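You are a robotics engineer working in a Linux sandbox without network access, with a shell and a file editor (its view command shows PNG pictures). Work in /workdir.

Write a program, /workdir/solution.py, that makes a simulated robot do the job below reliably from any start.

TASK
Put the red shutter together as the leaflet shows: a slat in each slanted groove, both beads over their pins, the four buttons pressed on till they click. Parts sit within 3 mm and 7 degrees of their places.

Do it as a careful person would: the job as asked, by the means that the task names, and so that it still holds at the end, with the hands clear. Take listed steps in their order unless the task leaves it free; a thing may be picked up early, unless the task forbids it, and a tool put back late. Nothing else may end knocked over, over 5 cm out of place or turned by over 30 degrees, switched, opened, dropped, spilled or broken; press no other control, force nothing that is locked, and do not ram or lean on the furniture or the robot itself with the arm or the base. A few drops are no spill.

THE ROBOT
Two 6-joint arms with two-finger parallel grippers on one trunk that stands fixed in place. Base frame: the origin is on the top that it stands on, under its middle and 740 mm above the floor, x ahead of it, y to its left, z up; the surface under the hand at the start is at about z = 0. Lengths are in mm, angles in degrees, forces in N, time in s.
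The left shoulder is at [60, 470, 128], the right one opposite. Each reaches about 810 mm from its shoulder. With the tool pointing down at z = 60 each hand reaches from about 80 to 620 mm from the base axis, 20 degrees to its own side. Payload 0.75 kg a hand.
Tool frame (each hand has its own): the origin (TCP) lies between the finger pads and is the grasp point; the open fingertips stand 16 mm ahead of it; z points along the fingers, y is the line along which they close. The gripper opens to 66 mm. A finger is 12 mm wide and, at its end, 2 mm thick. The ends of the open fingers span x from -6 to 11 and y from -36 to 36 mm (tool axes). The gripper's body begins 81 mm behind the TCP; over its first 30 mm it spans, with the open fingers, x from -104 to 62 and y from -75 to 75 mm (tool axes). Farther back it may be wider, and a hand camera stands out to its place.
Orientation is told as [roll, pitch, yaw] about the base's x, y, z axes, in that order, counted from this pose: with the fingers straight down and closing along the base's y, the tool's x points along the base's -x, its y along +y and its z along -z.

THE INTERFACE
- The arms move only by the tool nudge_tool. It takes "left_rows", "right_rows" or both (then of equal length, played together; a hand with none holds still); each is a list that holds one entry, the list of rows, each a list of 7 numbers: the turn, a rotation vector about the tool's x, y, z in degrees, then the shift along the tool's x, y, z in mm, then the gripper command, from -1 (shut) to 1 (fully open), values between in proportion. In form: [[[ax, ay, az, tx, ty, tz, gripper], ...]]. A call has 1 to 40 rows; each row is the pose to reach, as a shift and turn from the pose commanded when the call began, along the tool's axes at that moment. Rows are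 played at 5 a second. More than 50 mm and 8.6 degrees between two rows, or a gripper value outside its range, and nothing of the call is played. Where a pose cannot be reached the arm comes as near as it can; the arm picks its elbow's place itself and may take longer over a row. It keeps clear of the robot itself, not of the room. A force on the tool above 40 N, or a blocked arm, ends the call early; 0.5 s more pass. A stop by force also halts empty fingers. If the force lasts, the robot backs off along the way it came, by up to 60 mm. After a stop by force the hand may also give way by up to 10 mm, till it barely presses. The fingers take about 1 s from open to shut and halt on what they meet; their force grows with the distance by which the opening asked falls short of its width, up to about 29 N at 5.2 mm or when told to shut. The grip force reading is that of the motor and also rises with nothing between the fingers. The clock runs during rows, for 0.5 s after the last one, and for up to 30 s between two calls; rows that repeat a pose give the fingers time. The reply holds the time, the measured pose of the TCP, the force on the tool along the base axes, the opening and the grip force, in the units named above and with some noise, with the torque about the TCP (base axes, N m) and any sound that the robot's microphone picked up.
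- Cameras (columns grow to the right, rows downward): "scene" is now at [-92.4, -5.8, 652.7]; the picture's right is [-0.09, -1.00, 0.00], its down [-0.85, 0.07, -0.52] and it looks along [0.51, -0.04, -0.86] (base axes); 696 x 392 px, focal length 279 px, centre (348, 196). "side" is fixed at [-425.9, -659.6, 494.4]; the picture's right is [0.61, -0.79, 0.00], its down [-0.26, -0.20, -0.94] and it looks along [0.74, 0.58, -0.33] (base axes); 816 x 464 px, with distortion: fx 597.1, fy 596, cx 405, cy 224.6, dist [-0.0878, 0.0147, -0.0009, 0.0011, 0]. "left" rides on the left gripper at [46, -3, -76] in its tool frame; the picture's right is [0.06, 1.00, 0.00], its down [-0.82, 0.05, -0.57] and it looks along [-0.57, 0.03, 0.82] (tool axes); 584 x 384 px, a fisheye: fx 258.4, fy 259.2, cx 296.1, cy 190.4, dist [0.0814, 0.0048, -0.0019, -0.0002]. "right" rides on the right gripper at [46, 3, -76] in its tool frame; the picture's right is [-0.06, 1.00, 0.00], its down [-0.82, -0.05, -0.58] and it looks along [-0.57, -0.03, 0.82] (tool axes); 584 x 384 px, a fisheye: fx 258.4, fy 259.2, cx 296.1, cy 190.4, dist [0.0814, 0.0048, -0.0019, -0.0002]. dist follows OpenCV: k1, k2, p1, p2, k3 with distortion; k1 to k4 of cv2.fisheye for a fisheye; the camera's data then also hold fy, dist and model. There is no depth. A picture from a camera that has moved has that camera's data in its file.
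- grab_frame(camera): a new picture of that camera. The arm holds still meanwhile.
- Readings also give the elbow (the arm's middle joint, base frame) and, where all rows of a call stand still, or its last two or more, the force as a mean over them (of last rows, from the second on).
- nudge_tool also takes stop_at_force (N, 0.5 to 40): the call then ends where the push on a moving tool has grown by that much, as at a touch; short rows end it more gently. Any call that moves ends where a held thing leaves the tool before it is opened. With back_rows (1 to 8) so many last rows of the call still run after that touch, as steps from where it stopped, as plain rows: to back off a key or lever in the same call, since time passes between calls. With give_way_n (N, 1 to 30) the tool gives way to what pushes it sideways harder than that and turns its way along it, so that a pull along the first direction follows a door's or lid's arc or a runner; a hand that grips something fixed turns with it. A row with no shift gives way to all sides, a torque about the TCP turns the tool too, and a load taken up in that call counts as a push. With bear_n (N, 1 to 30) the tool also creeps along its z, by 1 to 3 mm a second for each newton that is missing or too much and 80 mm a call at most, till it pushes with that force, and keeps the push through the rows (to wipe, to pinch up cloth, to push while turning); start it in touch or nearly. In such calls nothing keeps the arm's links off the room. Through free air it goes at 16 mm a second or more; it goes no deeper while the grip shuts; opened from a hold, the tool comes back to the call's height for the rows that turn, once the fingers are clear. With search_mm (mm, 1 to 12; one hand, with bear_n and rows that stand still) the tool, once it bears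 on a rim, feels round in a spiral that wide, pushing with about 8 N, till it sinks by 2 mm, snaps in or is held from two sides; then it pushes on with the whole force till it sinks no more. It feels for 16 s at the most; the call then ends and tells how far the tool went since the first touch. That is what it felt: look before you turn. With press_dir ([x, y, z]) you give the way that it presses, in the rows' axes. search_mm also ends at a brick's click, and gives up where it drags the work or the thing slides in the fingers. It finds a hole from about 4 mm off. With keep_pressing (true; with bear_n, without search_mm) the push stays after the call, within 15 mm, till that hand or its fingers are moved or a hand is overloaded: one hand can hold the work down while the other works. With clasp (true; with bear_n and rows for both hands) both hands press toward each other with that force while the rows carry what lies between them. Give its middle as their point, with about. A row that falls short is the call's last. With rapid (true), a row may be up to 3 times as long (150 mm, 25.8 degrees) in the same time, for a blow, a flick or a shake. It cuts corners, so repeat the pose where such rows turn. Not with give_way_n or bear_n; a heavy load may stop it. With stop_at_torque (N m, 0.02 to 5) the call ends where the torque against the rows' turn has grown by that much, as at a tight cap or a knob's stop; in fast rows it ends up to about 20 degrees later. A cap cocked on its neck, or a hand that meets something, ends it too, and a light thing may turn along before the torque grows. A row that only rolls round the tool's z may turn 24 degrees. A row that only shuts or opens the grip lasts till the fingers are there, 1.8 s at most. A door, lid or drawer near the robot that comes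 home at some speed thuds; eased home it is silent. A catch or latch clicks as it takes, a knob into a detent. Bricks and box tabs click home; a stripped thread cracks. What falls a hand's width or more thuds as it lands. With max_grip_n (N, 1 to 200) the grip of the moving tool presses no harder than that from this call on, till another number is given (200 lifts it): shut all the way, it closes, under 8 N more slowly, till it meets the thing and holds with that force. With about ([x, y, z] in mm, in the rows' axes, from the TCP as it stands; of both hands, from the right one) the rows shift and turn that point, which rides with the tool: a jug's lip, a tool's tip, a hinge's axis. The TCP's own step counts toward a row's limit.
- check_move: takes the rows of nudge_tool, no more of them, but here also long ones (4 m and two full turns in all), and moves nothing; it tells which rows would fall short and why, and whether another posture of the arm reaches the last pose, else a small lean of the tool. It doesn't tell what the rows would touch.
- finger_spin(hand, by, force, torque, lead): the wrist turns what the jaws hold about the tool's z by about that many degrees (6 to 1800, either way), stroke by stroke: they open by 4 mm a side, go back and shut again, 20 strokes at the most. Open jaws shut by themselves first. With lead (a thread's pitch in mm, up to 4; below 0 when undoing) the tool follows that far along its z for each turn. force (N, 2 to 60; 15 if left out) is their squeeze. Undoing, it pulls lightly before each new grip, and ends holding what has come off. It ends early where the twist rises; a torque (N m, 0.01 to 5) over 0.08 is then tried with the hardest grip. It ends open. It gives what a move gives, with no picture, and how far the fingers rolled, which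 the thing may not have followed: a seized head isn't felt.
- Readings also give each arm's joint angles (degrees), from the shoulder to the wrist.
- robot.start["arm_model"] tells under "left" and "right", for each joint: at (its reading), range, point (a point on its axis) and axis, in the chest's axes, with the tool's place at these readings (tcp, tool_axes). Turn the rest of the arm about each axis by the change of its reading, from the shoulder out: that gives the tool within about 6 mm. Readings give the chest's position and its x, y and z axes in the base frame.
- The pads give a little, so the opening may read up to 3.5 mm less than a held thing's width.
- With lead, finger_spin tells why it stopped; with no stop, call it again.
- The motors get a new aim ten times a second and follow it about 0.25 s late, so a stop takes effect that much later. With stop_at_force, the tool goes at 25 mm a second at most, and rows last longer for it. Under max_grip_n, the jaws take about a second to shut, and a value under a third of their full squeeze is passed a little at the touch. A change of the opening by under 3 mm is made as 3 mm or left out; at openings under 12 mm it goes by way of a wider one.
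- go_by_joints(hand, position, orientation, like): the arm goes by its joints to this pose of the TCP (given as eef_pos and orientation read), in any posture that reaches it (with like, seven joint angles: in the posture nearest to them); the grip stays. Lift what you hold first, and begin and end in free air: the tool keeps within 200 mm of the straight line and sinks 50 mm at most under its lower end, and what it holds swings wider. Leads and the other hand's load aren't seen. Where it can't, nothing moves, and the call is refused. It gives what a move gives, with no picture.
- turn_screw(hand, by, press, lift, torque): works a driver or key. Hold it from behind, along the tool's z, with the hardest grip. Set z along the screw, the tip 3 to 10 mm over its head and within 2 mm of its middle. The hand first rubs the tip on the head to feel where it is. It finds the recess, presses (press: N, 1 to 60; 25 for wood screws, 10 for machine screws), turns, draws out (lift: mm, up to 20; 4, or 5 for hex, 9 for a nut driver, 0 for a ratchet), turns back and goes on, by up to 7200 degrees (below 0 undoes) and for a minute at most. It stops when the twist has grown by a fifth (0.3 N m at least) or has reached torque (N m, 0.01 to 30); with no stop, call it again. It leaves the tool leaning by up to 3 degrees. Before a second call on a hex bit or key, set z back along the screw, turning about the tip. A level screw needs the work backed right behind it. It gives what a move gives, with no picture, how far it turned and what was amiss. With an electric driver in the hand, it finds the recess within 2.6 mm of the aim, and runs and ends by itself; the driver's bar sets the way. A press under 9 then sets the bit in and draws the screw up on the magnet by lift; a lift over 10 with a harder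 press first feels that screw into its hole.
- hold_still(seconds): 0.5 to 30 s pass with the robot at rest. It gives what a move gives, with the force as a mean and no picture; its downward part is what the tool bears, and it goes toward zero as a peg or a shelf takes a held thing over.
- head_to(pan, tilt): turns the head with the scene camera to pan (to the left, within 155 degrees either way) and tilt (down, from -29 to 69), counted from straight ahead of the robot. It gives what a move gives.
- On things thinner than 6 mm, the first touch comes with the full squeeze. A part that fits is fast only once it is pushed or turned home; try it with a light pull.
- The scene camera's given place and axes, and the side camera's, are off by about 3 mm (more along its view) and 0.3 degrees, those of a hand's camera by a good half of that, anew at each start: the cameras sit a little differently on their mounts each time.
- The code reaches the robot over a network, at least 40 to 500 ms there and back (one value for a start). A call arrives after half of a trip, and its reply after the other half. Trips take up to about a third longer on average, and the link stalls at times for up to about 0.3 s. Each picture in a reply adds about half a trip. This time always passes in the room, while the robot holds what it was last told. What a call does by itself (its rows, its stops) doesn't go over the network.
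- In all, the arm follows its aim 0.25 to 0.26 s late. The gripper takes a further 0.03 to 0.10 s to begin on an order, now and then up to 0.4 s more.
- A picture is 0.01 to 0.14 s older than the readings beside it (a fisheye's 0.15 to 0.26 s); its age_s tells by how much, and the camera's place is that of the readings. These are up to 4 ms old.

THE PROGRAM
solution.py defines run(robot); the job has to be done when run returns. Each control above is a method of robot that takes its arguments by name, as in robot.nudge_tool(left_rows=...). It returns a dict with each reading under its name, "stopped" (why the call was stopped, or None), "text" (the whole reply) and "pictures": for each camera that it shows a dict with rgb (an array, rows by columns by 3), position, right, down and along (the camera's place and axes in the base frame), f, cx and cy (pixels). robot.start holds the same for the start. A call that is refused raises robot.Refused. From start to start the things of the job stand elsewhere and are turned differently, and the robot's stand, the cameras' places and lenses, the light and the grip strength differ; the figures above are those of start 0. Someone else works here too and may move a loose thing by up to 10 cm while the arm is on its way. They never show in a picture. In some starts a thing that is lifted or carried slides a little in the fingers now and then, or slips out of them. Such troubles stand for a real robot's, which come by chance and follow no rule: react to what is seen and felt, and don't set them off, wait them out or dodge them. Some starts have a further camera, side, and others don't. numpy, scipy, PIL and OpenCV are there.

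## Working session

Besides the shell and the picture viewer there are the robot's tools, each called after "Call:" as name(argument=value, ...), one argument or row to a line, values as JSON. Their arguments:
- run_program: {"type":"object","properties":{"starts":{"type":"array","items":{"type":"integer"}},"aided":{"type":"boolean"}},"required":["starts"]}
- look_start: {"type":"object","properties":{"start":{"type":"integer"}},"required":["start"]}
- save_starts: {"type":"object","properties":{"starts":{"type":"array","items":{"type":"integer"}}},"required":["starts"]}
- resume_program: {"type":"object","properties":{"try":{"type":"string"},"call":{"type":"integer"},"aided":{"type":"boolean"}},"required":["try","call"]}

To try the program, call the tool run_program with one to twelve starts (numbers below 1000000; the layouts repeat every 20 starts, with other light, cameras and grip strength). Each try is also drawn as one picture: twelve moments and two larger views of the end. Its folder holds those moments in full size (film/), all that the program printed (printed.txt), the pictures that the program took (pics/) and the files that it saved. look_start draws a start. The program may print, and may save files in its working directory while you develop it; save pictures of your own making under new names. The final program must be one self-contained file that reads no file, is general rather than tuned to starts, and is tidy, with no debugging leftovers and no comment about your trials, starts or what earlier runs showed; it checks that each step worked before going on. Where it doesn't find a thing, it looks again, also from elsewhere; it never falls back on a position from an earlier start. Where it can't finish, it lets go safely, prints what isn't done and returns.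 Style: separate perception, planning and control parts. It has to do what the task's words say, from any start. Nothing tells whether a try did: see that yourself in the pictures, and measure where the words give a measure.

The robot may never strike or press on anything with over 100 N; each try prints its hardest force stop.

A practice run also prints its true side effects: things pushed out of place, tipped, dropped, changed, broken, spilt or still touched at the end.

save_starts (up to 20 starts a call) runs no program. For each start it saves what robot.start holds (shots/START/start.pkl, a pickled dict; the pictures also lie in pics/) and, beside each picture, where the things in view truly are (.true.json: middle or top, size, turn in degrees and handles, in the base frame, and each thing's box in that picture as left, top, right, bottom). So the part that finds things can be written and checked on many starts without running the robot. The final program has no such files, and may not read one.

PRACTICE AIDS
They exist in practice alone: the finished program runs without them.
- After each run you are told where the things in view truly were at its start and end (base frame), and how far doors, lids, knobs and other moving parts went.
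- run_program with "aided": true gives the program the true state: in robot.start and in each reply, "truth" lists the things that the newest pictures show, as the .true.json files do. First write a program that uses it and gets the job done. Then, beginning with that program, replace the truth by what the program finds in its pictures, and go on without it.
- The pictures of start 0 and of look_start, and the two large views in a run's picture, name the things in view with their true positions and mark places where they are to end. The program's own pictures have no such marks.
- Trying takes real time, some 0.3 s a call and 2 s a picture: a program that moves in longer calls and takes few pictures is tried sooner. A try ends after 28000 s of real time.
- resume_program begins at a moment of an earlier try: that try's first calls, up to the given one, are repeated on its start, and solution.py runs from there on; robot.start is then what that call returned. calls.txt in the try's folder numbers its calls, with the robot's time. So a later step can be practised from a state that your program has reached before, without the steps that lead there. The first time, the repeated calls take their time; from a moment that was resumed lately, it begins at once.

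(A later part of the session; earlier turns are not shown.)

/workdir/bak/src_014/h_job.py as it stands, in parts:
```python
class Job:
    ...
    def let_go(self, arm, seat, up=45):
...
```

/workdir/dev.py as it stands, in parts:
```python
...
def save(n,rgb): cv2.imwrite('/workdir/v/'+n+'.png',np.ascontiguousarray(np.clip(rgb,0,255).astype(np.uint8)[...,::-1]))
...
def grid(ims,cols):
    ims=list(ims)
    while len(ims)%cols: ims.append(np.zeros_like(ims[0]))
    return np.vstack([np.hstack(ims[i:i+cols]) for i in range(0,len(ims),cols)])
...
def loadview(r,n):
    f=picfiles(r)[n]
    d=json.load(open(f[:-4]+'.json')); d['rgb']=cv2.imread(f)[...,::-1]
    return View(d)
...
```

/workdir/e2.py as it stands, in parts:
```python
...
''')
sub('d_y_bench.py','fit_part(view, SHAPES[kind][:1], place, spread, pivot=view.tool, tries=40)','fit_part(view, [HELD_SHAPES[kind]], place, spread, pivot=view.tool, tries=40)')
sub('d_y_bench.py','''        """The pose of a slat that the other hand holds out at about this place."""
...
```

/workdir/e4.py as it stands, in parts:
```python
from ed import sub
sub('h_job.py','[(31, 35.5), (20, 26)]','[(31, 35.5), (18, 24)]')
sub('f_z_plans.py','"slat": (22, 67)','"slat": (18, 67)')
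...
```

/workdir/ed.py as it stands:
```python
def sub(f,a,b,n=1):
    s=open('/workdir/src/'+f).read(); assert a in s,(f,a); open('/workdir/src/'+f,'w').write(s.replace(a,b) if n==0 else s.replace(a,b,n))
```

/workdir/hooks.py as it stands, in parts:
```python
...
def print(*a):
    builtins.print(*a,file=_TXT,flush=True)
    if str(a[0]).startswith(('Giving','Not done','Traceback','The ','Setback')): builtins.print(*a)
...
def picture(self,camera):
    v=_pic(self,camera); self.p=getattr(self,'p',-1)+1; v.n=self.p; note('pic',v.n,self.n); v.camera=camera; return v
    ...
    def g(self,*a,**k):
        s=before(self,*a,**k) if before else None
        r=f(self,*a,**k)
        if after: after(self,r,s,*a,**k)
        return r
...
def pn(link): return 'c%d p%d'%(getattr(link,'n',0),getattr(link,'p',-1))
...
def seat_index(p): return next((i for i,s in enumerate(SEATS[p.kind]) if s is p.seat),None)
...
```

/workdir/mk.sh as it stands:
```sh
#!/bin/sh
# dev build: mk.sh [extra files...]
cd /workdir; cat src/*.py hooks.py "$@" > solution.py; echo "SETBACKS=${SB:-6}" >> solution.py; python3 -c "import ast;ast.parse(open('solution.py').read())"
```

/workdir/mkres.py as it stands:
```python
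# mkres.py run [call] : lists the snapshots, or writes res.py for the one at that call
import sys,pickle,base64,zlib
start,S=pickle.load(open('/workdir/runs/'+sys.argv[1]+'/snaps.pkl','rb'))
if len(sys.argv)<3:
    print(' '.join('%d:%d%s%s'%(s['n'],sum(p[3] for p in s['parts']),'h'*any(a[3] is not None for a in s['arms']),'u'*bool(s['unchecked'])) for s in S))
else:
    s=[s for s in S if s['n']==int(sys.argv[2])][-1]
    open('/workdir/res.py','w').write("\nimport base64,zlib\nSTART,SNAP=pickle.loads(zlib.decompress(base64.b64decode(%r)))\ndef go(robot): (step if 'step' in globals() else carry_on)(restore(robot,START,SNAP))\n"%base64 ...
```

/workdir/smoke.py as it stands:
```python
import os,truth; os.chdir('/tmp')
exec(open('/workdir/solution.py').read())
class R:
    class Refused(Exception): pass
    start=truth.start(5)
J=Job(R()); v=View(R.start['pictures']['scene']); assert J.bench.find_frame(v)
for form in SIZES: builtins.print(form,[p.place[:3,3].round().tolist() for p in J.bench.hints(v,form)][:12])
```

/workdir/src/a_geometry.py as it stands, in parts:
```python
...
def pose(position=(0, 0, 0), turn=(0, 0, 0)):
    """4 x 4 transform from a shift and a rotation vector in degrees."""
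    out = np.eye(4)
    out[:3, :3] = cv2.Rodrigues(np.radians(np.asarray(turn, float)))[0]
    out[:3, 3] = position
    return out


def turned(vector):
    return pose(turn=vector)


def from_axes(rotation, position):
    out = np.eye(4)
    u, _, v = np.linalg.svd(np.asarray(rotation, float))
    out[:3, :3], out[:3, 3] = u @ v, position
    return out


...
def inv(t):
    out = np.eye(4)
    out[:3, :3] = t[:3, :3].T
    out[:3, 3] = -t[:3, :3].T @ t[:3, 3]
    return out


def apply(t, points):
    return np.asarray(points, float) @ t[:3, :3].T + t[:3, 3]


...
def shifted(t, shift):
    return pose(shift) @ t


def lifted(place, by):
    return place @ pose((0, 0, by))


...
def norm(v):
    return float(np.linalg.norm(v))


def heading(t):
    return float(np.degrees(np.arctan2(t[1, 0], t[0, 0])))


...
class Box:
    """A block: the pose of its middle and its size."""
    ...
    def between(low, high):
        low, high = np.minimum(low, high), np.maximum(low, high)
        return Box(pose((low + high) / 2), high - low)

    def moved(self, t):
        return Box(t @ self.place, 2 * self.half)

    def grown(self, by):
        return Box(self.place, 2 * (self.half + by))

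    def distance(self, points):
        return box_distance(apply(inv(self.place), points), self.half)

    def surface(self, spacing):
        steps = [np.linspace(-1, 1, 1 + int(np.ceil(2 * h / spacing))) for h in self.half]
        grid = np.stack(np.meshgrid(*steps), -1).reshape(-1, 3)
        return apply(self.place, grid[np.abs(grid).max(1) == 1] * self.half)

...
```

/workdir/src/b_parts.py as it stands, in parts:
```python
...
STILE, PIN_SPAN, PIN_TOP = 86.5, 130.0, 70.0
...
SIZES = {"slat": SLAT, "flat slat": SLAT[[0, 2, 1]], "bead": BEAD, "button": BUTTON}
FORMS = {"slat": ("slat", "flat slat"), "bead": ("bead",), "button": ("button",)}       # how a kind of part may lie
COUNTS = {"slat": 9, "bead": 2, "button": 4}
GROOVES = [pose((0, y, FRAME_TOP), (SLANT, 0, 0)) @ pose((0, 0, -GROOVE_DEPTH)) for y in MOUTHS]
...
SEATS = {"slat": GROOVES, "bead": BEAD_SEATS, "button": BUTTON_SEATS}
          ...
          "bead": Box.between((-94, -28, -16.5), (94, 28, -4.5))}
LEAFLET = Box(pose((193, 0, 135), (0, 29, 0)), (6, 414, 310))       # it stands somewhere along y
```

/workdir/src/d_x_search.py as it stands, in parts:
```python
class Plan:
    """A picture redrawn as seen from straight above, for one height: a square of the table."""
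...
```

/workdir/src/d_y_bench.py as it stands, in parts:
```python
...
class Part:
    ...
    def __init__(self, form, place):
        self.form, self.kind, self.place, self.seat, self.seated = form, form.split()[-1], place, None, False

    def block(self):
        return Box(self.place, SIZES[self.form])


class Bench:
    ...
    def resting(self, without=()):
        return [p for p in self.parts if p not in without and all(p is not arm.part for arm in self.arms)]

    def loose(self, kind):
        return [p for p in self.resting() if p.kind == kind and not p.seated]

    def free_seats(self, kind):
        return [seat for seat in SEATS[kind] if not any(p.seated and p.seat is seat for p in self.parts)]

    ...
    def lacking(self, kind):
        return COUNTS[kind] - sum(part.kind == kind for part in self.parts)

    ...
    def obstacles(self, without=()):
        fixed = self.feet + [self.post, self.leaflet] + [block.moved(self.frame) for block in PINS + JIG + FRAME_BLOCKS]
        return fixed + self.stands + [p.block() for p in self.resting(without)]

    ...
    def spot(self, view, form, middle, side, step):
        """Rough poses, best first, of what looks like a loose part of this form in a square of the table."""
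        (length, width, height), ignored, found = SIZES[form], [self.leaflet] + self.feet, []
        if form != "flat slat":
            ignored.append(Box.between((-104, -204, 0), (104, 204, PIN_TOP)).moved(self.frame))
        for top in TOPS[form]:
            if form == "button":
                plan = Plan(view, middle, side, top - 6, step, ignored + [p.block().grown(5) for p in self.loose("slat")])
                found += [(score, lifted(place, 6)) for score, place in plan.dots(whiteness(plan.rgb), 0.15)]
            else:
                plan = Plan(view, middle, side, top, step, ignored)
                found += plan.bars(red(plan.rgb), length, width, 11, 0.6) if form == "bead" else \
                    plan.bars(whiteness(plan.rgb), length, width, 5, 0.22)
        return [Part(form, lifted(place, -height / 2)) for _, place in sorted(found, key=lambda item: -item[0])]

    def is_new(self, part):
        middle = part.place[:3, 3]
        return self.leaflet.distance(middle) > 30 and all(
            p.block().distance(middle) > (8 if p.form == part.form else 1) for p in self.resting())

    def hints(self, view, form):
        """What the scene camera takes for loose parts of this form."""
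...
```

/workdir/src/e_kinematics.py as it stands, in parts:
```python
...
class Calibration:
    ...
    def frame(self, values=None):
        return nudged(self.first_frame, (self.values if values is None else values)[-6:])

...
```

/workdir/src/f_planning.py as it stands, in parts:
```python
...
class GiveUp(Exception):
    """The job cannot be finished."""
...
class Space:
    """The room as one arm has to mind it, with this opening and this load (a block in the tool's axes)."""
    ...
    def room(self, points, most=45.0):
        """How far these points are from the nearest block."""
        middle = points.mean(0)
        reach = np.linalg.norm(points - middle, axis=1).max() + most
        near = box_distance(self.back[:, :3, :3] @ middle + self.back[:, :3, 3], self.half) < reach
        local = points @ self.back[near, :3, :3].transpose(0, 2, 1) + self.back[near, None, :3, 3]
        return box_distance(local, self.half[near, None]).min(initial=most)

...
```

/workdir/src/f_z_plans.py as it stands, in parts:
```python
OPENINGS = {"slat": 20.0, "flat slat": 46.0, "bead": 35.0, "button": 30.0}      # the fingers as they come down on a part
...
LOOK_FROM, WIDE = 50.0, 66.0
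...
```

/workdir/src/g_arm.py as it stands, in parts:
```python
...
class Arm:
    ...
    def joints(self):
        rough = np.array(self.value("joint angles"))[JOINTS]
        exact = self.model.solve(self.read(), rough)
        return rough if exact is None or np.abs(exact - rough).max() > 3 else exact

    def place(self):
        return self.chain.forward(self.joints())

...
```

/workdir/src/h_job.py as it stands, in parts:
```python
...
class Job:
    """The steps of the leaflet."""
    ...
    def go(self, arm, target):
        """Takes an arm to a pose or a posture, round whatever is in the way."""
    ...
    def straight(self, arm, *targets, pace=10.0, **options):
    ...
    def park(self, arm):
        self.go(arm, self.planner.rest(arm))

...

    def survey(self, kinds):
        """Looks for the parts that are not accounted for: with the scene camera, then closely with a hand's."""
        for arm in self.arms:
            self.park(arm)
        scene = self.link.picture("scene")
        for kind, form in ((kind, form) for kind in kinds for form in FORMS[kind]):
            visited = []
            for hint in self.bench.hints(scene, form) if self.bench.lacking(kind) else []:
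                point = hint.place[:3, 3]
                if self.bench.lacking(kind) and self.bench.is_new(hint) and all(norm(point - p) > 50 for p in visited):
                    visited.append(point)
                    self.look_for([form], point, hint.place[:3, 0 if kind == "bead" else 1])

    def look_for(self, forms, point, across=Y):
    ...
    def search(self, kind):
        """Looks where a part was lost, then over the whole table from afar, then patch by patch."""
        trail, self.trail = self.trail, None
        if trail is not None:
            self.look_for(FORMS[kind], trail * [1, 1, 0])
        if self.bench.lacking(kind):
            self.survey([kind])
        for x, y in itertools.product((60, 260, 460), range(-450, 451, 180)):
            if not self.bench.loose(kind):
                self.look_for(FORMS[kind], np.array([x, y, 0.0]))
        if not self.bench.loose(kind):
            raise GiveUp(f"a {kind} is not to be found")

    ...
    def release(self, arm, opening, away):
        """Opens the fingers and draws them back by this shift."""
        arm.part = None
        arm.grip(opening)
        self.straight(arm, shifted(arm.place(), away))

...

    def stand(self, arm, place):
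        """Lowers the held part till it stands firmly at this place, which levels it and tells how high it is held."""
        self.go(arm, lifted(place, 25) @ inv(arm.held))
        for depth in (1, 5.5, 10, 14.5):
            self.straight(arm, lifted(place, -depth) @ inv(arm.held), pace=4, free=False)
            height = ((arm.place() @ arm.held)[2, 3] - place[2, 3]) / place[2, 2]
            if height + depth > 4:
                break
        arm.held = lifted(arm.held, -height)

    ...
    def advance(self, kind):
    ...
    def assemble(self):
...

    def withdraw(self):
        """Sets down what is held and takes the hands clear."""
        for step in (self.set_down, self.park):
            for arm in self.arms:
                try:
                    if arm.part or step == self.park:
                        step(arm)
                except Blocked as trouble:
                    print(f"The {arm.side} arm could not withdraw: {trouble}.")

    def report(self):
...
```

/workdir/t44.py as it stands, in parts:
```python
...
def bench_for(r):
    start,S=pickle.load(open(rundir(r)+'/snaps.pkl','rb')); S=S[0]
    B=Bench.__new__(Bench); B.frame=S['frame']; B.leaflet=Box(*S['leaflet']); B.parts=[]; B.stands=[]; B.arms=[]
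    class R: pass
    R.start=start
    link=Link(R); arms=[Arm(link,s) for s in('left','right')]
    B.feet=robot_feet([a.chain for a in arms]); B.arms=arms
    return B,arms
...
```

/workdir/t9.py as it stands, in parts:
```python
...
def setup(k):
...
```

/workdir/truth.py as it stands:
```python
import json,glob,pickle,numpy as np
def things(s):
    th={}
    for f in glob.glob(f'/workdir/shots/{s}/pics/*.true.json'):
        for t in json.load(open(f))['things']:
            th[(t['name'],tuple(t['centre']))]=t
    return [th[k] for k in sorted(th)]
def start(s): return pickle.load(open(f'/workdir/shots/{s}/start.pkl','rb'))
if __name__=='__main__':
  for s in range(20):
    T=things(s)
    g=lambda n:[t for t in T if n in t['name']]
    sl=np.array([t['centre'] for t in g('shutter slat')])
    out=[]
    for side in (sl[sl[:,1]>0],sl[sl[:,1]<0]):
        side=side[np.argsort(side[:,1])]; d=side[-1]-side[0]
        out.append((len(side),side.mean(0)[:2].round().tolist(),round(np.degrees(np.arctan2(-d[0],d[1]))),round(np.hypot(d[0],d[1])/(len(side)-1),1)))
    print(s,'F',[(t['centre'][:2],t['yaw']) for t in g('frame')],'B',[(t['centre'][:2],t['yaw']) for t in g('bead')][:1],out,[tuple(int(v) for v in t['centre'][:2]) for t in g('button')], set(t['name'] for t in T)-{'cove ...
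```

```bash
cd /workdir && cat > dry.py <<'E'
# kinematic dry run of the job with perfect perception:  dry.py mode k...   (mode: plain | button | flat | bead)
import os; os.environ['OMP_NUM_THREADS']=os.environ['OPENBLAS_NUM_THREADS']='1'
from t9 import *
import dev,traceback
from multiprocessing import Pool
G=dev.__dict__
def rig(J,out):
    B=J.bench
    for arm in J.arms:
        arm.q=arm.joints(); arm.w=66.; arm.aim_known=True
        arm.joints=lambda arm=arm: arm.q
        arm.width=lambda arm=arm: arm.w
        arm.look=lambda: None
        def follow(path,arm=arm,**k): arm.q=np.array(path[-1]); return True
        arm.follow=follow
        def grip(o,rows=2,arm=arm):
            arm.opening=o; tip=apply(arm.place(),(2,0,10))
            cand=[(Box(a.place()@a.held,SIZES[a.part.form]),7) for a in J.arms if a.part]+[(p.block(),SIZES[p.form][1]) for p in B.resting()]
            arm.w=o if o else next((w for b,w in cand if b.distance(tip)<1),0)
        arm.grip=grip
        def push(*a): J.link.clicked=True; return True
        arm.push=push
    B.see_loose=lambda *a: True; B.see_frame=lambda *a: B.frame; B.see_held=lambda *a: True; B.see_offered=lambda v,p: p; B.see_seated=lambda *a: 0
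    def stand(arm,place): J.go(arm,lifted(place,25)@inv(arm.held)); J.straight(arm,lifted(place,-5.5)@inv(arm.held))
    J.stand=stand; J.prepare=lambda: None
    def search(kind): raise GiveUp('search')
    J.search=search
    for name in('pass_slat','set_down'):
        def f(*a,name=name,g=getattr(J,name)): out.append(name[0].upper()); return g(*a)
        setattr(J,name,f)
    def take(part,seat,way,g=J.take): out.append(' %s%s%d'%(part.form[:2],way.arm.side[0],way.lean)); return g(part,seat,way)
    J.take=take
    G['print']=lambda *a: out.append('<'+a[0][9:]+'>')
    for arm in J.arms: J.park(arm)
def seat_all(J,kinds):
    for kind in kinds:
        for p,s in zip(J.bench.loose(kind),SEATS[kind]): p.seat=s; p.place=J.bench.frame@s; p.seated=True
def free(J,part,room):
    return Space(J.arms[0].chain,J.bench.obstacles([part]),30).room(part.block().surface(6))>room
def one(a):
    mode,k=a; J=setup(k%20); out=[]; t=time.time(); rng=np.random.default_rng(k); B=J.bench; note=''
    if mode=='button':
        seat_all(J,['slat','bead'])
        for p in B.loose('button'):
            home=p.place
            while True:
                d=rng.uniform(-100,100,2); p.place=shifted(home,(*d,0))
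                if norm(d)<100 and free(J,p,15) and p.place[0,3]>-60: break
        note=str([p.place[:2,3].round().astype(int).tolist() for p in B.loose('button')])
    if mode=='flat':
        n=rng.integers(9); S=sorted(B.loose('slat'),key=lambda p:p.place[1,3])
        for p,s in zip(S[:n],GROOVES): p.seat=s; p.place=B.frame@s; p.seated=True
        p=S[n]; home=p.place; p.form='flat slat'
        while True:
            p.place=pose((*(home[:2,3]+rng.normal(0,70,2)),3.5),(0,0,heading(home)+rng.normal(0,30)))
            if free(J,p,1): break
        note='%d %s %d'%(n,p.place[:2,3].round(),heading(p.place))
        G['STEPS']=8; 
    try:
        rig(J,out); 
        if mode=='flat':
            for _ in range(10):
                if p.seated: break
                try: J.advance('slat')
                except Blocked as e: out.append('<%s>'%e)
        else: J.assemble()
        J.withdraw()
    except (Blocked,GiveUp) as e: out.append('!!%s'%e)
    except Exception: out.append(traceback.format_exc()[-600:])
    return '%d %s%s %ds'%(k,note,''.join(out)[:400],time.time()-t)
if __name__=='__main__':
    ks=[k for a in sys.argv[2:] for k in (range(*map(int,a.split(':'))) if ':' in a else [int(a)])]
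    for r in Pool(2).imap(one,[(sys.argv[1],k) for k in ks]): sys.stdout.write(r+'\n'); sys.stdout.flush()
E
time timeout 570 python3 dry.py plain 0:20
```

```text
0  slr0 slr0 slr0 slr0 sll0P sll0P sll0P sll0 sll0 bel0 ber0 bur0 bul0 bur0 bul0 71s
1  slr0 slr0 slr0 slr0 sll0P sll0P sll0P sll0P sll0P ber0 bel0 bur0 bul-14 bur-14 bul0 70s
2  slr0 slr0 slr0 slr0 sll0P sll0P sll0P sll0P sll0 bel0 ber0 bur0 bul0 bur0 bul0 91s
3  slr0 slr0 slr0 slr0 sll0P sll0P sll0P sll0P sll0P ber0 bel0 bur0 bul14 bur-28 bul0 76s
4  slr0 slr0 slr0 slr0 sll0P sll0P sll0P sll0P sll0P ber0 bel0 bur0 bul14 bur0 bul0 72s
5  slr0 slr0 slr0 slr0 sll0P sll0P sll0P sll0P sll0P ber0 bel0 bur0 bul0 bur-40 bur0 78s
6  slr0 slr0 slr0 slr0 sll0P sll0P sll0P sll0P sll0P ber0 bel0 bur0 bul-28 bur0 bul0 70s
7  slr0 slr0 slr0 slr0 sll0P sll0P sll0P sll0P sll0 ber0 ber0 bur0 bul0 bur0 bul-28 65s
8  slr0 slr0 slr0 slr0 sll0P sll0P sll0P sll0 sll0 bel0 bel0 bur0 bul0 bul28 bul0 51s
9  slr0 slr0 slr0 slr0 sll0P sll0P sll0P sll0P sll0 bel0 ber0 bur0 bul0 bur0 bul0 67s
10  slr0 slr0 slr0 slr0 sll0P sll0P sll0P sll0P sll0 ber0 ber0 bur0 bul0 bur0 bul0 63s
11  slr0 slr0 slr0 slr0 sll0P sll0P sll0P sll0P sll0P ber0 bel0 bur0 bul14 bur0 bul0 65s
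12  slr0 slr0 slr0 slr0 sll0P sll0P sll0P sll0P sll0P ber0 bel0 bur0 bul14 bur0 bul0 55s
13  slr0 slr0 slr0 slr0 sll0P sll0P sll0P sll0P sll0P ber0 ber0 bur0 bul0 bur-28 bul0 56s
14  slr0 slr0 slr0 slr0 sll0P sll0P sll0P sll0 sll0 bel0 ber0 bur0 bul0 bur0 bul0 58s
15  slr0 slr0 slr0 slr0 sll0P sll0P sll0P sll0P sll0P ber0 bel0 bur0 bul14 bur0 bul0 53s
real	9m30.014s
user	0m1.210s
sys	0m0.210s
```

```bash
cd /workdir; (timeout 570 python3 dry.py button 100:140 > /tmp/dry_button.txt); cat /tmp/dry_button.txt
```

```text
100 [[121, -120], [164, -320], [117, -17], [269, 337]] bur0 bul0 bur0 bul0 18s
101 [[160, -331], [92, -141], [267, 384], [221, -535]] bur0 bul14 bur0 bul0 16s
102 [[-51, -151], [188, 249], [250, -443], [427, 470]] bur0 bul0 bur0 bul0 12s
103 [[78, -224], [57, 104], [223, -462], [181, 204]] bur0 bul14 bur0 bul0 23s
104 [[183, 87], [102, -107], [224, -294], [346, -318]] bur0 bul14 bur0 bul0 20s
105 [[-59, -156], [128, -322], [57, 227], [213, -313]] bur0 bul0 bur0 bur0 20s
106 [[109, 310], [109, -12], [192, -369], [274, -348]] bur0 bul-14 bur0 bul0 18s
107 [[91, -288], [72, 92], [188, 321], [195, -185]] bur0 bul0 bur0 bul0 19s
108 [[201, 329], [148, -238], [245, 202], [274, 263]] bur0 bul0 bul28 bul0 21s
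109 [[82, -23], [133, 92], [241, 220], [178, -358]] bur0 bul0 bur-14 bul0 18s
110 [[161, -264], [120, -140], [52, 329], [119, 278]] bur0 bul0 bur0 bul-14 21s
111 [[120, 100], [210, 260], [321, -598], [216, -475]] bur0 bul14 bur0 bul0 15s
112 [[34, -262], [257, -386], [226, 447], [558, 289]] bur0 bul14 bur0 bul0 15s
113 [[44, -343], [185, 216], [251, -289], [247, 497]] bur0 bul0 bur-14 bul0 15s
114 [[89, 271], [237, -174], [270, -466], [520, 402]] bur0 bul0 bur0 bul0 12s
115 [[283, 432], [262, -476], [296, -352], [273, 378]] bur0 bul14 bur0 bul0 14s
116 [[59, -228], [142, 226], [224, 463], [423, -400]] bur0 bul0 bur0 bul0 16s
117 [[213, -341], [251, -441], [185, 112], [355, 367]] bur0 bul14 bur0 bul0 18s
118 [[108, 103], [197, 295], [282, -384], [327, -445]] bur0 bul14 bur0 bul0 18s
119 [[142, 148], [101, -187], [202, 349], [380, -247]] bur0 bul0 bur0 bul0 15s
120 [[99, -45], [147, -361], [142, -64], [125, 211]] bur0 bul0 bur-14 bul0 18s
121 [[98, -343], [117, 12], [177, 346], [280, -520]] bur0 bul14 bur-14 bul0 19s
122 [[82, -233], [99, 232], [278, -435], [255, 484]] bur0 bul0 bur0 bul0 16s
123 [[151, -258], [56, 94], [268, -495], [188, 105]] bur0 bul14 bur0 bul0 20s
124 [[172, 106], [190, 56], [185, -327], [306, -413]] bur0 bul14 bur0 bul0 22s
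125 [[32, -98], [37, -313], [174, 348], [153, -327]] bur0 bul0 bur0 bul0 26s
126 [[150, 297], [66, 73], [72, -304], [265, -344]] bur0 bul14 bur0 bul0 19s
127 [[21, -202], [88, 29], [253, 338], [273, -338]] bur0 bul0 bur0 bul14 21s
128 [[162, 297], [140, -336], [173, 195], [226, 164]] bur28 bul0 bur0 bul0 20s
129 [[50, -144], [138, 185], [130, 308], [305, -389]] bur0 bul0 bur0 bul0 22s
130 [[36, -285], [128, -149], [40, 289], [182, 341]] bur0 bul0 bur0 bul0 18s
131 [[218, 186], [288, 244], [324, -480], [289, -501]] bur0 bul14 bur0 bul0 15s
132 [[48, -200], [241, -262], [330, 425], [469, 375]] bur0 bul14 bur0 bul0 23s
133 [[210, -363], [158, 297], [273, -364], [356, 527]] bur0 bul0 bur0 bul0 11s
134 [[196, 231], [259, -121], [219, -340], [481, 454]] bur0 bul0 bur0 bul0 22s
135 [[253, 367], [198, -603], [282, -401], [425, 415]] bur0 bul14 bur0 bul0 21s
136 [[48, -329], [207, 207], [199, 516], [464, -469]] bur0 bul0 bur-14 bul0 16s
137 [[264, -358], [241, -406], [163, 98], [349, 464]] bur0 bul14 bur0 bul0 24s
138 [[167, 217], [203, 476], [277, -536], [207, -399]] bur0 bul-14 bur0 bul0 19s
139 [[61, 235], [142, -144], [264, 306], [374, -325]] bur0 bul0 bur0 bul0 25s
```

```bash
cd /workdir && (timeout 570 python3 dry.py flat 200:260 > /tmp/dry_flat.txt); cat /tmp/dry_flat.txt
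```

```text
200 0 [ 502. -485.] 37 flr0PP 5s
201 2 [ 287. -527.] -29 flr0PP 5s
202 1 [  86. -298.] -19 flr20<a slat was not gripped>!!search 2s
203 2 [ 513. -427.] 15 flr0PP 8s
204 6 [456. 417.] 22 fll0P 3s
205 4 [ 78. 110.] -36 fll0P 4s
206 4 [300. 156.] 3 fll20<a slat was not gripped>!!search 0s
207 0 [ 255. -420.] -50 flr0PP 6s
208 8 [496. 482.] -43 fll0PP 3s
209 6 [262. 392.] 41 fll0P 4s
210 2 [ 365. -484.] -28 flr-20<a slat was not gripped>!!search 0s
211 1 [ 439. -519.] 17 flr0PP 3s
212 0 [ 495. -455.] 90 flr0PP 8s
213 1 [ 468. -514.] 28 flr0PP 3s
214 0 [ 415. -414.] 9 flr0PP 5s
215 7 [281. 366.] -7 fll-20<a slat was not gripped>!!search 0s
216 8 [594. 494.] 28 fll0PP 5s
217 6 [414. 401.] 41 fll0P 3s
218 5 [304.  59.] -10 fll20<a slat was not gripped>!!search 1s
219 1 [ 454. -339.] 26 flr0PP 4s
220 7 [558. 468.] -42 fll0P 4s
221 3 [ 376. -565.] 5 flr0PP 4s
222 3 [ 143. -228.] 13 flr0PP 7s
223 3 [ 524. -404.] -10 flr0PP 7s
224 7 [411. 392.] 20 fll0P 3s
225 7 [414. 232.] -29 fll0P 1s
226 8 [463. 239.] -40 fll0P 1s
227 3 [ 503. -338.] -37 flr0PP 7s
228 5 [198. 338.] -34 fll-20<a slat was not gripped>!!search 0s
229 4 [554. 160.] 27 fll0<no clear way for the arm> sll0P sll0P sll0S 17s
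230 5 [575. 314.] 48 fll0P 4s
231 1 [ 604. -387.] 8 flr0PP 6s
232 5 [457. 220.] -17 fll0P 4s
233 0 [ 457. -564.] -43 flr0PP 5s
234 4 [269. 257.] 2 sll0P sll0P sll0PS 18s
235 6 [444. 205.] 37 fll0P 3s
236 4 [561. 293.] 63 fll0P 3s
237 7 [400. 373.] 16 fll20<a slat was not gripped>!!search 0s
238 5 [207. 273.] 25 fll0P 4s
239 7 [509. 569.] 18 fll0P 2s
240 7 [375. 492.] -8 fll20<a slat was not gripped>!!search 0s
241 4 [564. 140.] 91 fll20<no clear way for the arm> sll0P sll0P sll0S 17s
242 6 [495. 310.] 40 fll0P 4s
243 8 [422. 450.] 29 fll0P 2s
244 8 [441. 404.] 1 fll0P 2s
245 8 [290. 442.] 29 fll0P 2s
246 6 [155. 318.] -11 fll0P 4s
247 2 [ 566. -381.] -38 flr0PP 9s
248 4 [516. 338.] -51 fll0P 3s
249 6 [545. 281.] -5 fll0P 3s
250 3 [ 566. -230.] -9 sll0P sll0P sll0PS 20s
251 0 [ 406. -490.] -15 flr-20<a slat was not gripped>!!search 0s
252 7 [440. 422.] -17 fll0P 1s
253 5 [189. 102.] 8 fll0P 3s
254 2 [ 355. -445.] -15 flr0PP 3s
255 1 [ 596. -407.] 23 flr0PP 8s
256 3 [ 195. -242.] 46 flr0PP 3s
257 6 [447. 403.] 13 fll0P 3s
258 4 [302.  10.] -14 sll0P sll0P sll0PS 15s
259 1 [ 263. -446.] 23 flr0PP 3s
```

```bash
cd /workdir && python3 - <<'E'
from t44 import *
ims=[]
for r in ('026_start29','026_start33'):
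    B,arms=bench_for(r); v=loadview(r,11); print(v.size)
    plan=Plan(v,(250,0),1500,0,2.2)
    im=plan.rgb.transpose(1,0,2)[::-1,::-1].copy()
    for x in range(-300,901,100):
        for y in range(-700,701,100):
            cv2.circle(im,(int(plan.count//2-y/2.2),int(plan.count//2-(x-250)/2.2)),2 if x or y else 5,(0,0,255),-1)
    ims.append(im)
save('a',grid(ims,2))
import truth
A=np.array([t['centre'] for k in range(20) for t in truth.things(k)]); print(A.min(0),A.max(0))
E
```

```text
[696 392]
[696 392]
[ -38. -540.    8.] [496. 457.  40.]
```

View /workdir/v/a.png

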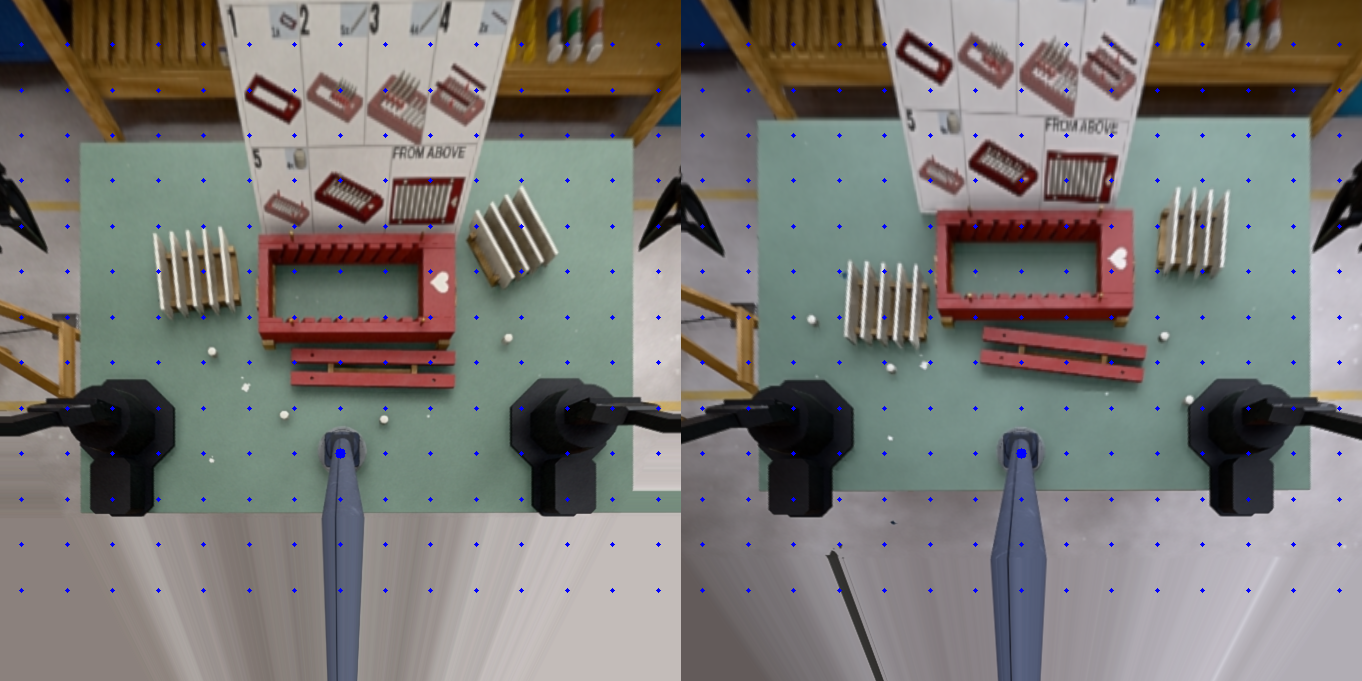

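```bash
cd /workdir && python3 - <<'E'
from ed import sub
sub('h_job.py','''    def survey(self, kinds):
        """Looks for the parts that are not accounted for: with the scene camera, then closely with a hand's."""
        for arm in self.arms:
            self.park(arm)
        scene = self.link.picture("scene")
        for kind, form in ((kind, form) for kind in kinds for form in FORMS[kind]):
            visited = []
            for hint in self.bench.hints(scene, form) if self.bench.lacking(kind) else []:
                point = hint.place[:3, 3]
                if self.bench.lacking(kind) and self.bench.is_new(hint) and all(norm(point - p) > 50 for p in visited):
                    visited.append(point)
                    self.look_for([form], point, hint.place[:3, 0 if kind == "bead" else 1])
''','''    def survey(self, forms):
        """Looks for the parts that are not accounted for: with the scene camera, then closely with a hand's."""
        for arm in self.arms:
            self.park(arm)
        scene = self.link.picture("scene")
        for form in forms:
            kind, visited = kind_of(form), []
            for hint in self.bench.hints(scene, form) if self.bench.lacking(kind) else []:
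                point = hint.place[:3, 3]
                if not self.bench.lacking(kind) or len(visited) > COUNTS[kind] // 2 + 4:
                    break
                if self.bench.is_new(hint) and all(norm(point - p) > 50 for p in visited):
                    visited.append(point)
                    self.look_for([form], point, hint.place[:3, 0 if kind == "bead" else 1])
''')
sub('h_job.py','self.survey([kind])','self.survey(FORMS[kind])')
sub('b_parts.py','''# it stands somewhere along y
''','''# it stands somewhere along y


def kind_of(form):
    return form.split()[-1]

''')
sub('d_y_bench.py','form, form.split()[-1], place, None, False','form, kind_of(form), place, None, False')
sub('d_y_bench.py','''        if form != "flat slat":
            ignored.append(Box.between((-104, -204, 0), (104, 204, PIN_TOP)).moved(self.frame))
''','''        if form == "flat slat":
            ignored += [p.block().grown(2) for p in self.resting()]
        else:
            ignored.append(Box.between((-104, -204, 0), (104, 204, PIN_TOP)).moved(self.frame))
''')
sub('h_job.py','''    def withdraw(self):
        """Sets down what is held and takes the hands clear."""
        for step in (self.set_down, self.park):
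            for arm in self.arms:
                try:
                    if arm.part or step == self.park:
                        step(arm)
                except Blocked as trouble:
                    print(f"The {arm.side} arm could not withdraw: {trouble}.")
''','''    def withdraw(self):
        """Sets down what is held and takes the hands clear."""
        for step, arm in itertools.product((self.set_down, self.park, self.let_go, self.park), self.arms):
            try:
                if arm.part or step == self.park:
                    step(arm)
            except Blocked as trouble:
                print(f"The {arm.side} arm could not withdraw: {trouble}.")
''')
sub('h_job.py','''    def stand(self, arm, place):''','''    def let_go(self, arm):
        """Lowers the held part onto whatever is under it and opens the fingers."""
        opening, height = OPENINGS[arm.part.form], (arm.place() @ arm.held)[2, 3]
        self.straight(arm, shifted(arm.place(), -Z * height), free=False, stop_at_force=15)
        self.release(arm, opening, Z * LOOK_FROM)

    def stand(self, arm, place):''')
E
python3 mkres.py 026_start37; python3 mkres.py 026_start33; cat exp14.py; grep -n "TAKE" runs/026_start37/log.txt | cut -c1-100
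```

```text
46:0 52:0h 64:1u 66:1 71:1h 85:2u 87:2 92:2h 105:3u 107:3 112:3h 124:4u 126:4 132:4h 140:4h 153:5u 155:5 161:5h 169:5h 181:6u 183:6 189:6h 197:6h 211:7u 213:7 219:7h 227:7h 239:8u 241:8 247:8h 255:8h 269:9u 271:9 276:9h 286:10u 286:10 292:10h 301:11u 301:11 307:11h 318:12u 322:12 325:12 327:12 332:12h 342:13u 348:13 354:13h 368:14u 373:14 379:14h 393:15u
48:0 53:0h 66:1u 68:1 73:1h 85:2u 93:2u 102:2u 105:2 110:2h 125:3u 127:3 132:3h 144:4u 146:4 152:4h 160:4h 172:5u 174:5 180:5h 188:5h 203:6u 205:6 211:6h 219:6h 231:7u 233:7 239:7h 247:7h 261:8u 263:8 269:8h 277:8h 290:9u 292:9 297:9h 309:10u 309:10 314:10h 327:11u 327:11 329:11 335:11 340:11h 354:12u 359:12 365:12h 376:12h 382:12 387:12h 397:13u 403:13 409:13h 422:14u 429:14 435:14h 447:15u
def step(J):
    arm,part,tool=J.unchecked
    Arm.STIFFNESS=np.radians([60,245,225,57,K4,10])
    _p=arm.push
    def push(point,force):
        q0=arm.joints(); r=_p(point,force); q=arm.joints(); a=arm.model.solve(arm.aim,q)
        builtins.print(norm(force).__round__(),'dq',q-q0,'aim-q',a-q,'tip',apply(arm.place(),(2,0,16))-point,'F',arm.value('wrist_force'),J.link.clicked); return r
    arm.push=push
    J.go(arm,lifted(np.eye(4),45)@tool)
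    J.press(arm,part,(3,7,10,13,17,22,26))
K4=105
7:c46 p17 TAKE slat [ 409. -459.   24.] -> [   0. -108.   32.] right 0 t=116
15:c66 p22 TAKE slat [ 429. -431.   24.] -> [  0. -76.  32.] right 0 t=152
23:c87 p27 TAKE slat [ 448. -404.   24.] -> [  0. -43.  32.] right 0 t=191
31:c107 p32 TAKE slat [ 468. -376.   24.] -> [  0. -10.  32.] right 0 t=230
39:c126 p37 TAKE slat [461. 346.  24.] -> [ 0. 23. 32.] left 0 t=266
49:c155 p43 TAKE slat [468. 312.  24.] -> [ 0. 56. 32.] left 0 t=334
59:c183 p49 TAKE slat [474. 279.  24.] -> [ 0. 90. 32.] left 0 t=400
69:c213 p55 TAKE slat [480. 246.  24.] -> [  0. 122.  32.] left 0 t=469
79:c241 p61 TAKE slat [487. 212.  24.] -> [  0. 156.  32.] left 0 t=535
89:c271 p67 TAKE bead [ 170. -104.   16.] -> [86.  0. 56.] right 0 t=606
95:c286 p71 TAKE bead [ 218. -105.   16.] -> [-86.   0.  56.] left 0 t=640
101:c301 p75 TAKE button [ 249. -398.    8.] -> [  86. -130.   68.] right 0 t=674
108:c322 p78 TAKE button [248. 102.   8.] -> [ 86. 130.  68.] left 14 t=722
111:c327 p80 TAKE button [199.  54.   8.] -> [ 86. 130.  68.] left 14 t=736
120:c348 p83 TAKE button [ 193. -311.    8.] -> [ -86. -130.   68.] right 0 t=781
128:c373 p86 TAKE button [279. 406.   8.] -> [-86. 130.  68.] left 0 t=835
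```

```bash
cd /workdir && cat > exp15.py <<'E'

# drops: seat -> function(J, part place at take) -> pose to drop from
def _tab(x,y,z,yaw=0,roll=0): return lambda J,h: pose((x,y,z))@from_axes(h[:3,:3],(0,0,0))@turned((0,0,yaw))@turned((roll,0,0))
def _rel(x,y,z,yaw=0,roll=0): return lambda J,h: h@pose((x,y,z),(0,0,yaw))@turned((roll,0,0))
def _frm(x,y,z,yaw=0,roll=0): return lambda J,h: pose(apply(J.bench.frame,(x,y,z)))@from_axes(h[:3,:3],(0,0,0))@turned((0,0,yaw))@turned((roll,0,0))
_deliver=Job.deliver
def deliver(J,arm):
    part=arm.part; key=(part.kind,seat_index(part))
    if key in DROPS:
        f=DROPS.pop(key); place=f(J,part.place); builtins.print('DROP',key,pn(J.link)); print('DROP',key)
        J.go(arm,place@inv(arm.held)); arm.grip(66,4)
    return _deliver(J,arm)
Job.deliver=deliver
_advance=Job.advance
def advance(J,kind):
    if not DROPS and STOP(J): raise GiveUp('test over')
    return _advance(J,kind)
Job.advance=advance
E
cat > exp15a.py <<'E'
DROPS={('slat',0):_tab(290,-500,70,0,15),('slat',1):_rel(0,22,55,12),('slat',2):_frm(0,-168,110,-30,10),('slat',4):_rel(0,30,60,35),('slat',5):_tab(260,300,80,20,-10)}
STOP=lambda J: len(J.bench.free_seats('slat'))<=3 and not J.unchecked
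E
python3 mkres.py 026_start37 52 && SB=20 ./mk.sh res.py exp15.py exp15a.py && python3 smoke.py
```

```text
slat [[281.0, -416.0, 24.0], [292.0, -449.0, 24.0], [245.0, 223.0, 24.0], [263.0, 288.0, 24.0], [254.0, 256.0, 24.0], [272.0, -383.0, 24.0], [237.0, 190.0, 24.0], [272.0, 321.0, 24.0], [301.0, -483.0, 24.0], [382.0, -372.0, 24.0], [180.0, -495.0, 24.0], [401.0, -401.0, 24.0]]
flat slat [[-23.0, 552.0, 24.0], [-47.0, -552.0, 24.0], [5.0, -553.0, 46.0], [-26.0, 568.0, 4.0], [5.0, 550.0, 46.0], [-52.0, -589.0, 4.0], [251.0, 196.0, 4.0], [286.0, -401.0, 4.0], [277.0, -387.0, 24.0], [264.0, -373.0, 46.0], [241.0, 189.0, 24.0], [231.0, 183.0, 46.0]]
bead [[139.0, -102.0, 16.0], [97.0, -105.0, 16.0]]
button [[120.0, 272.0, 8.0], [120.0, -372.0, 8.0], [-36.0, -98.0, 8.0], [96.0, 158.0, 8.0], [254.0, -324.0, 8.0], [360.0, 322.0, 8.0], [-60.0, 232.0, 8.0], [620.0, 460.0, 8.0], [222.0, -516.0, 8.0], [120.0, -286.0, 8.0], [146.0, -292.0, 8.0], [100.0, 82.0, 8.0]]
```

Call:
resume_program(
  try="026_start37",
  call=52,
)

```text
start 37: the program ran to its end; ended at 1200 s after 336 calls; force stops 0; side effects: none; picture: runs/027_start37/film.png
truly, at the start (base frame, mm): shutter slat middle [464.0, 342.0, 24.0], turned 0.0 degrees; shutter slat middle [470.0, 308.0, 24.0], turned 0.0 degrees; shutter slat middle [476.0, 275.0, 24.0], turned 0.0 degrees; shutter slat middle [482.0, 242.0, 24.0], turned 0.0 degrees; shutter slat middle [489.0, 208.0, 24.0], turned 0.0 degrees; shutter slat middle [465.0, -379.0, 24.0], turned 0.0 degrees; shutter slat middle [446.0, -407.0, 24.0], turned 0.0 degrees; shutter slat middle [426.0, -435.0, 24.0], turned 0.0 degrees; shutter slat middle [407.0, -463.0, 24.0], turned 0.0 degrees; cover bead middle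 [169.0, -106.0, 17.0], turned -91.0 degrees; cover bead middle [218.0, -107.0, 17.0], turned -91.0 degrees; wooden button middle [249.0, 100.0, 8.0], turned -165.0 degrees; wooden button middle [283.0, 404.0, 8.0], turned 144.0 degrees; wooden button middle [192.0, -313.0, 8.0], turned -161.0 degrees; wooden button middle [247.0, -401.0, 8.0], turned 91.0 degrees; red shutter frame middle [390.0, -80.0, 40.0], turned -90.0 degrees
truly, at the end (base frame, mm): shutter slat middle [390.0, -88.0, 32.0], turned -90.0 degrees; shutter slat middle [450.0, 353.0, 16.0], turned -43.0 degrees; shutter slat middle [390.0, -55.0, 32.0], turned -90.0 degrees; shutter slat middle [482.0, 242.0, 24.0], turned 2.0 degrees; shutter slat middle [390.0, -23.0, 32.0], turned -90.0 degrees; shutter slat middle [389.0, -154.0, 32.0], turned 90.0 degrees; shutter slat middle [389.0, -121.0, 32.0], turned -90.0 degrees; shutter slat middle [431.0, -420.0, 22.0], turned -125.0 degrees; shutter slat middle [389.0, -187.0, 32.0], turned -90.0 degrees; cover bead middle [169.0, -106.0, 17.0], turned -91.0 degrees; cover bead middle [218.0, -107.0, 17.0], turned -91.0 degrees; wooden button middle [249.0, 100.0, 8.0], turned -165.0 degrees; wooden button middle [283.0, 404.0, 8.0], turned 144.0 degrees; wooden button middle [192.0, -313.0, 8.0], turned -161.0 degrees; wooden button middle [247.0, -401.0, 8.0], turned 91.0 degrees; slat comb middle [437.0, -420.0, 9.0], turned -125.0 degrees
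DROP ('slat', 0) c0 p-1
Setback: a slat is not in the fingers.
DROP ('slat', 1) c46 p8
Setback: a slat is not in the fingers.
DROP ('slat', 2) c75 p15
Setback: a slat is not in the fingers.
Setback: a slat missed its seat.
Setback: a slat missed its seat.
Setback: a slat missed its seat.
Setback: a slat missed its seat.
Setback: a slat is not in the fingers.
DROP ('slat', 4) c264 p55
Setback: a slat is not in the fingers.
DROP ('slat', 5) c301 p63
Setback: a slat is not in the fingers.
Giving up: test over.
Not done: 3 of 9 slats are not in place.
Not done: 2 of 2 beads are not in place.
Not done: 4 of 4 buttons are not in place.
```

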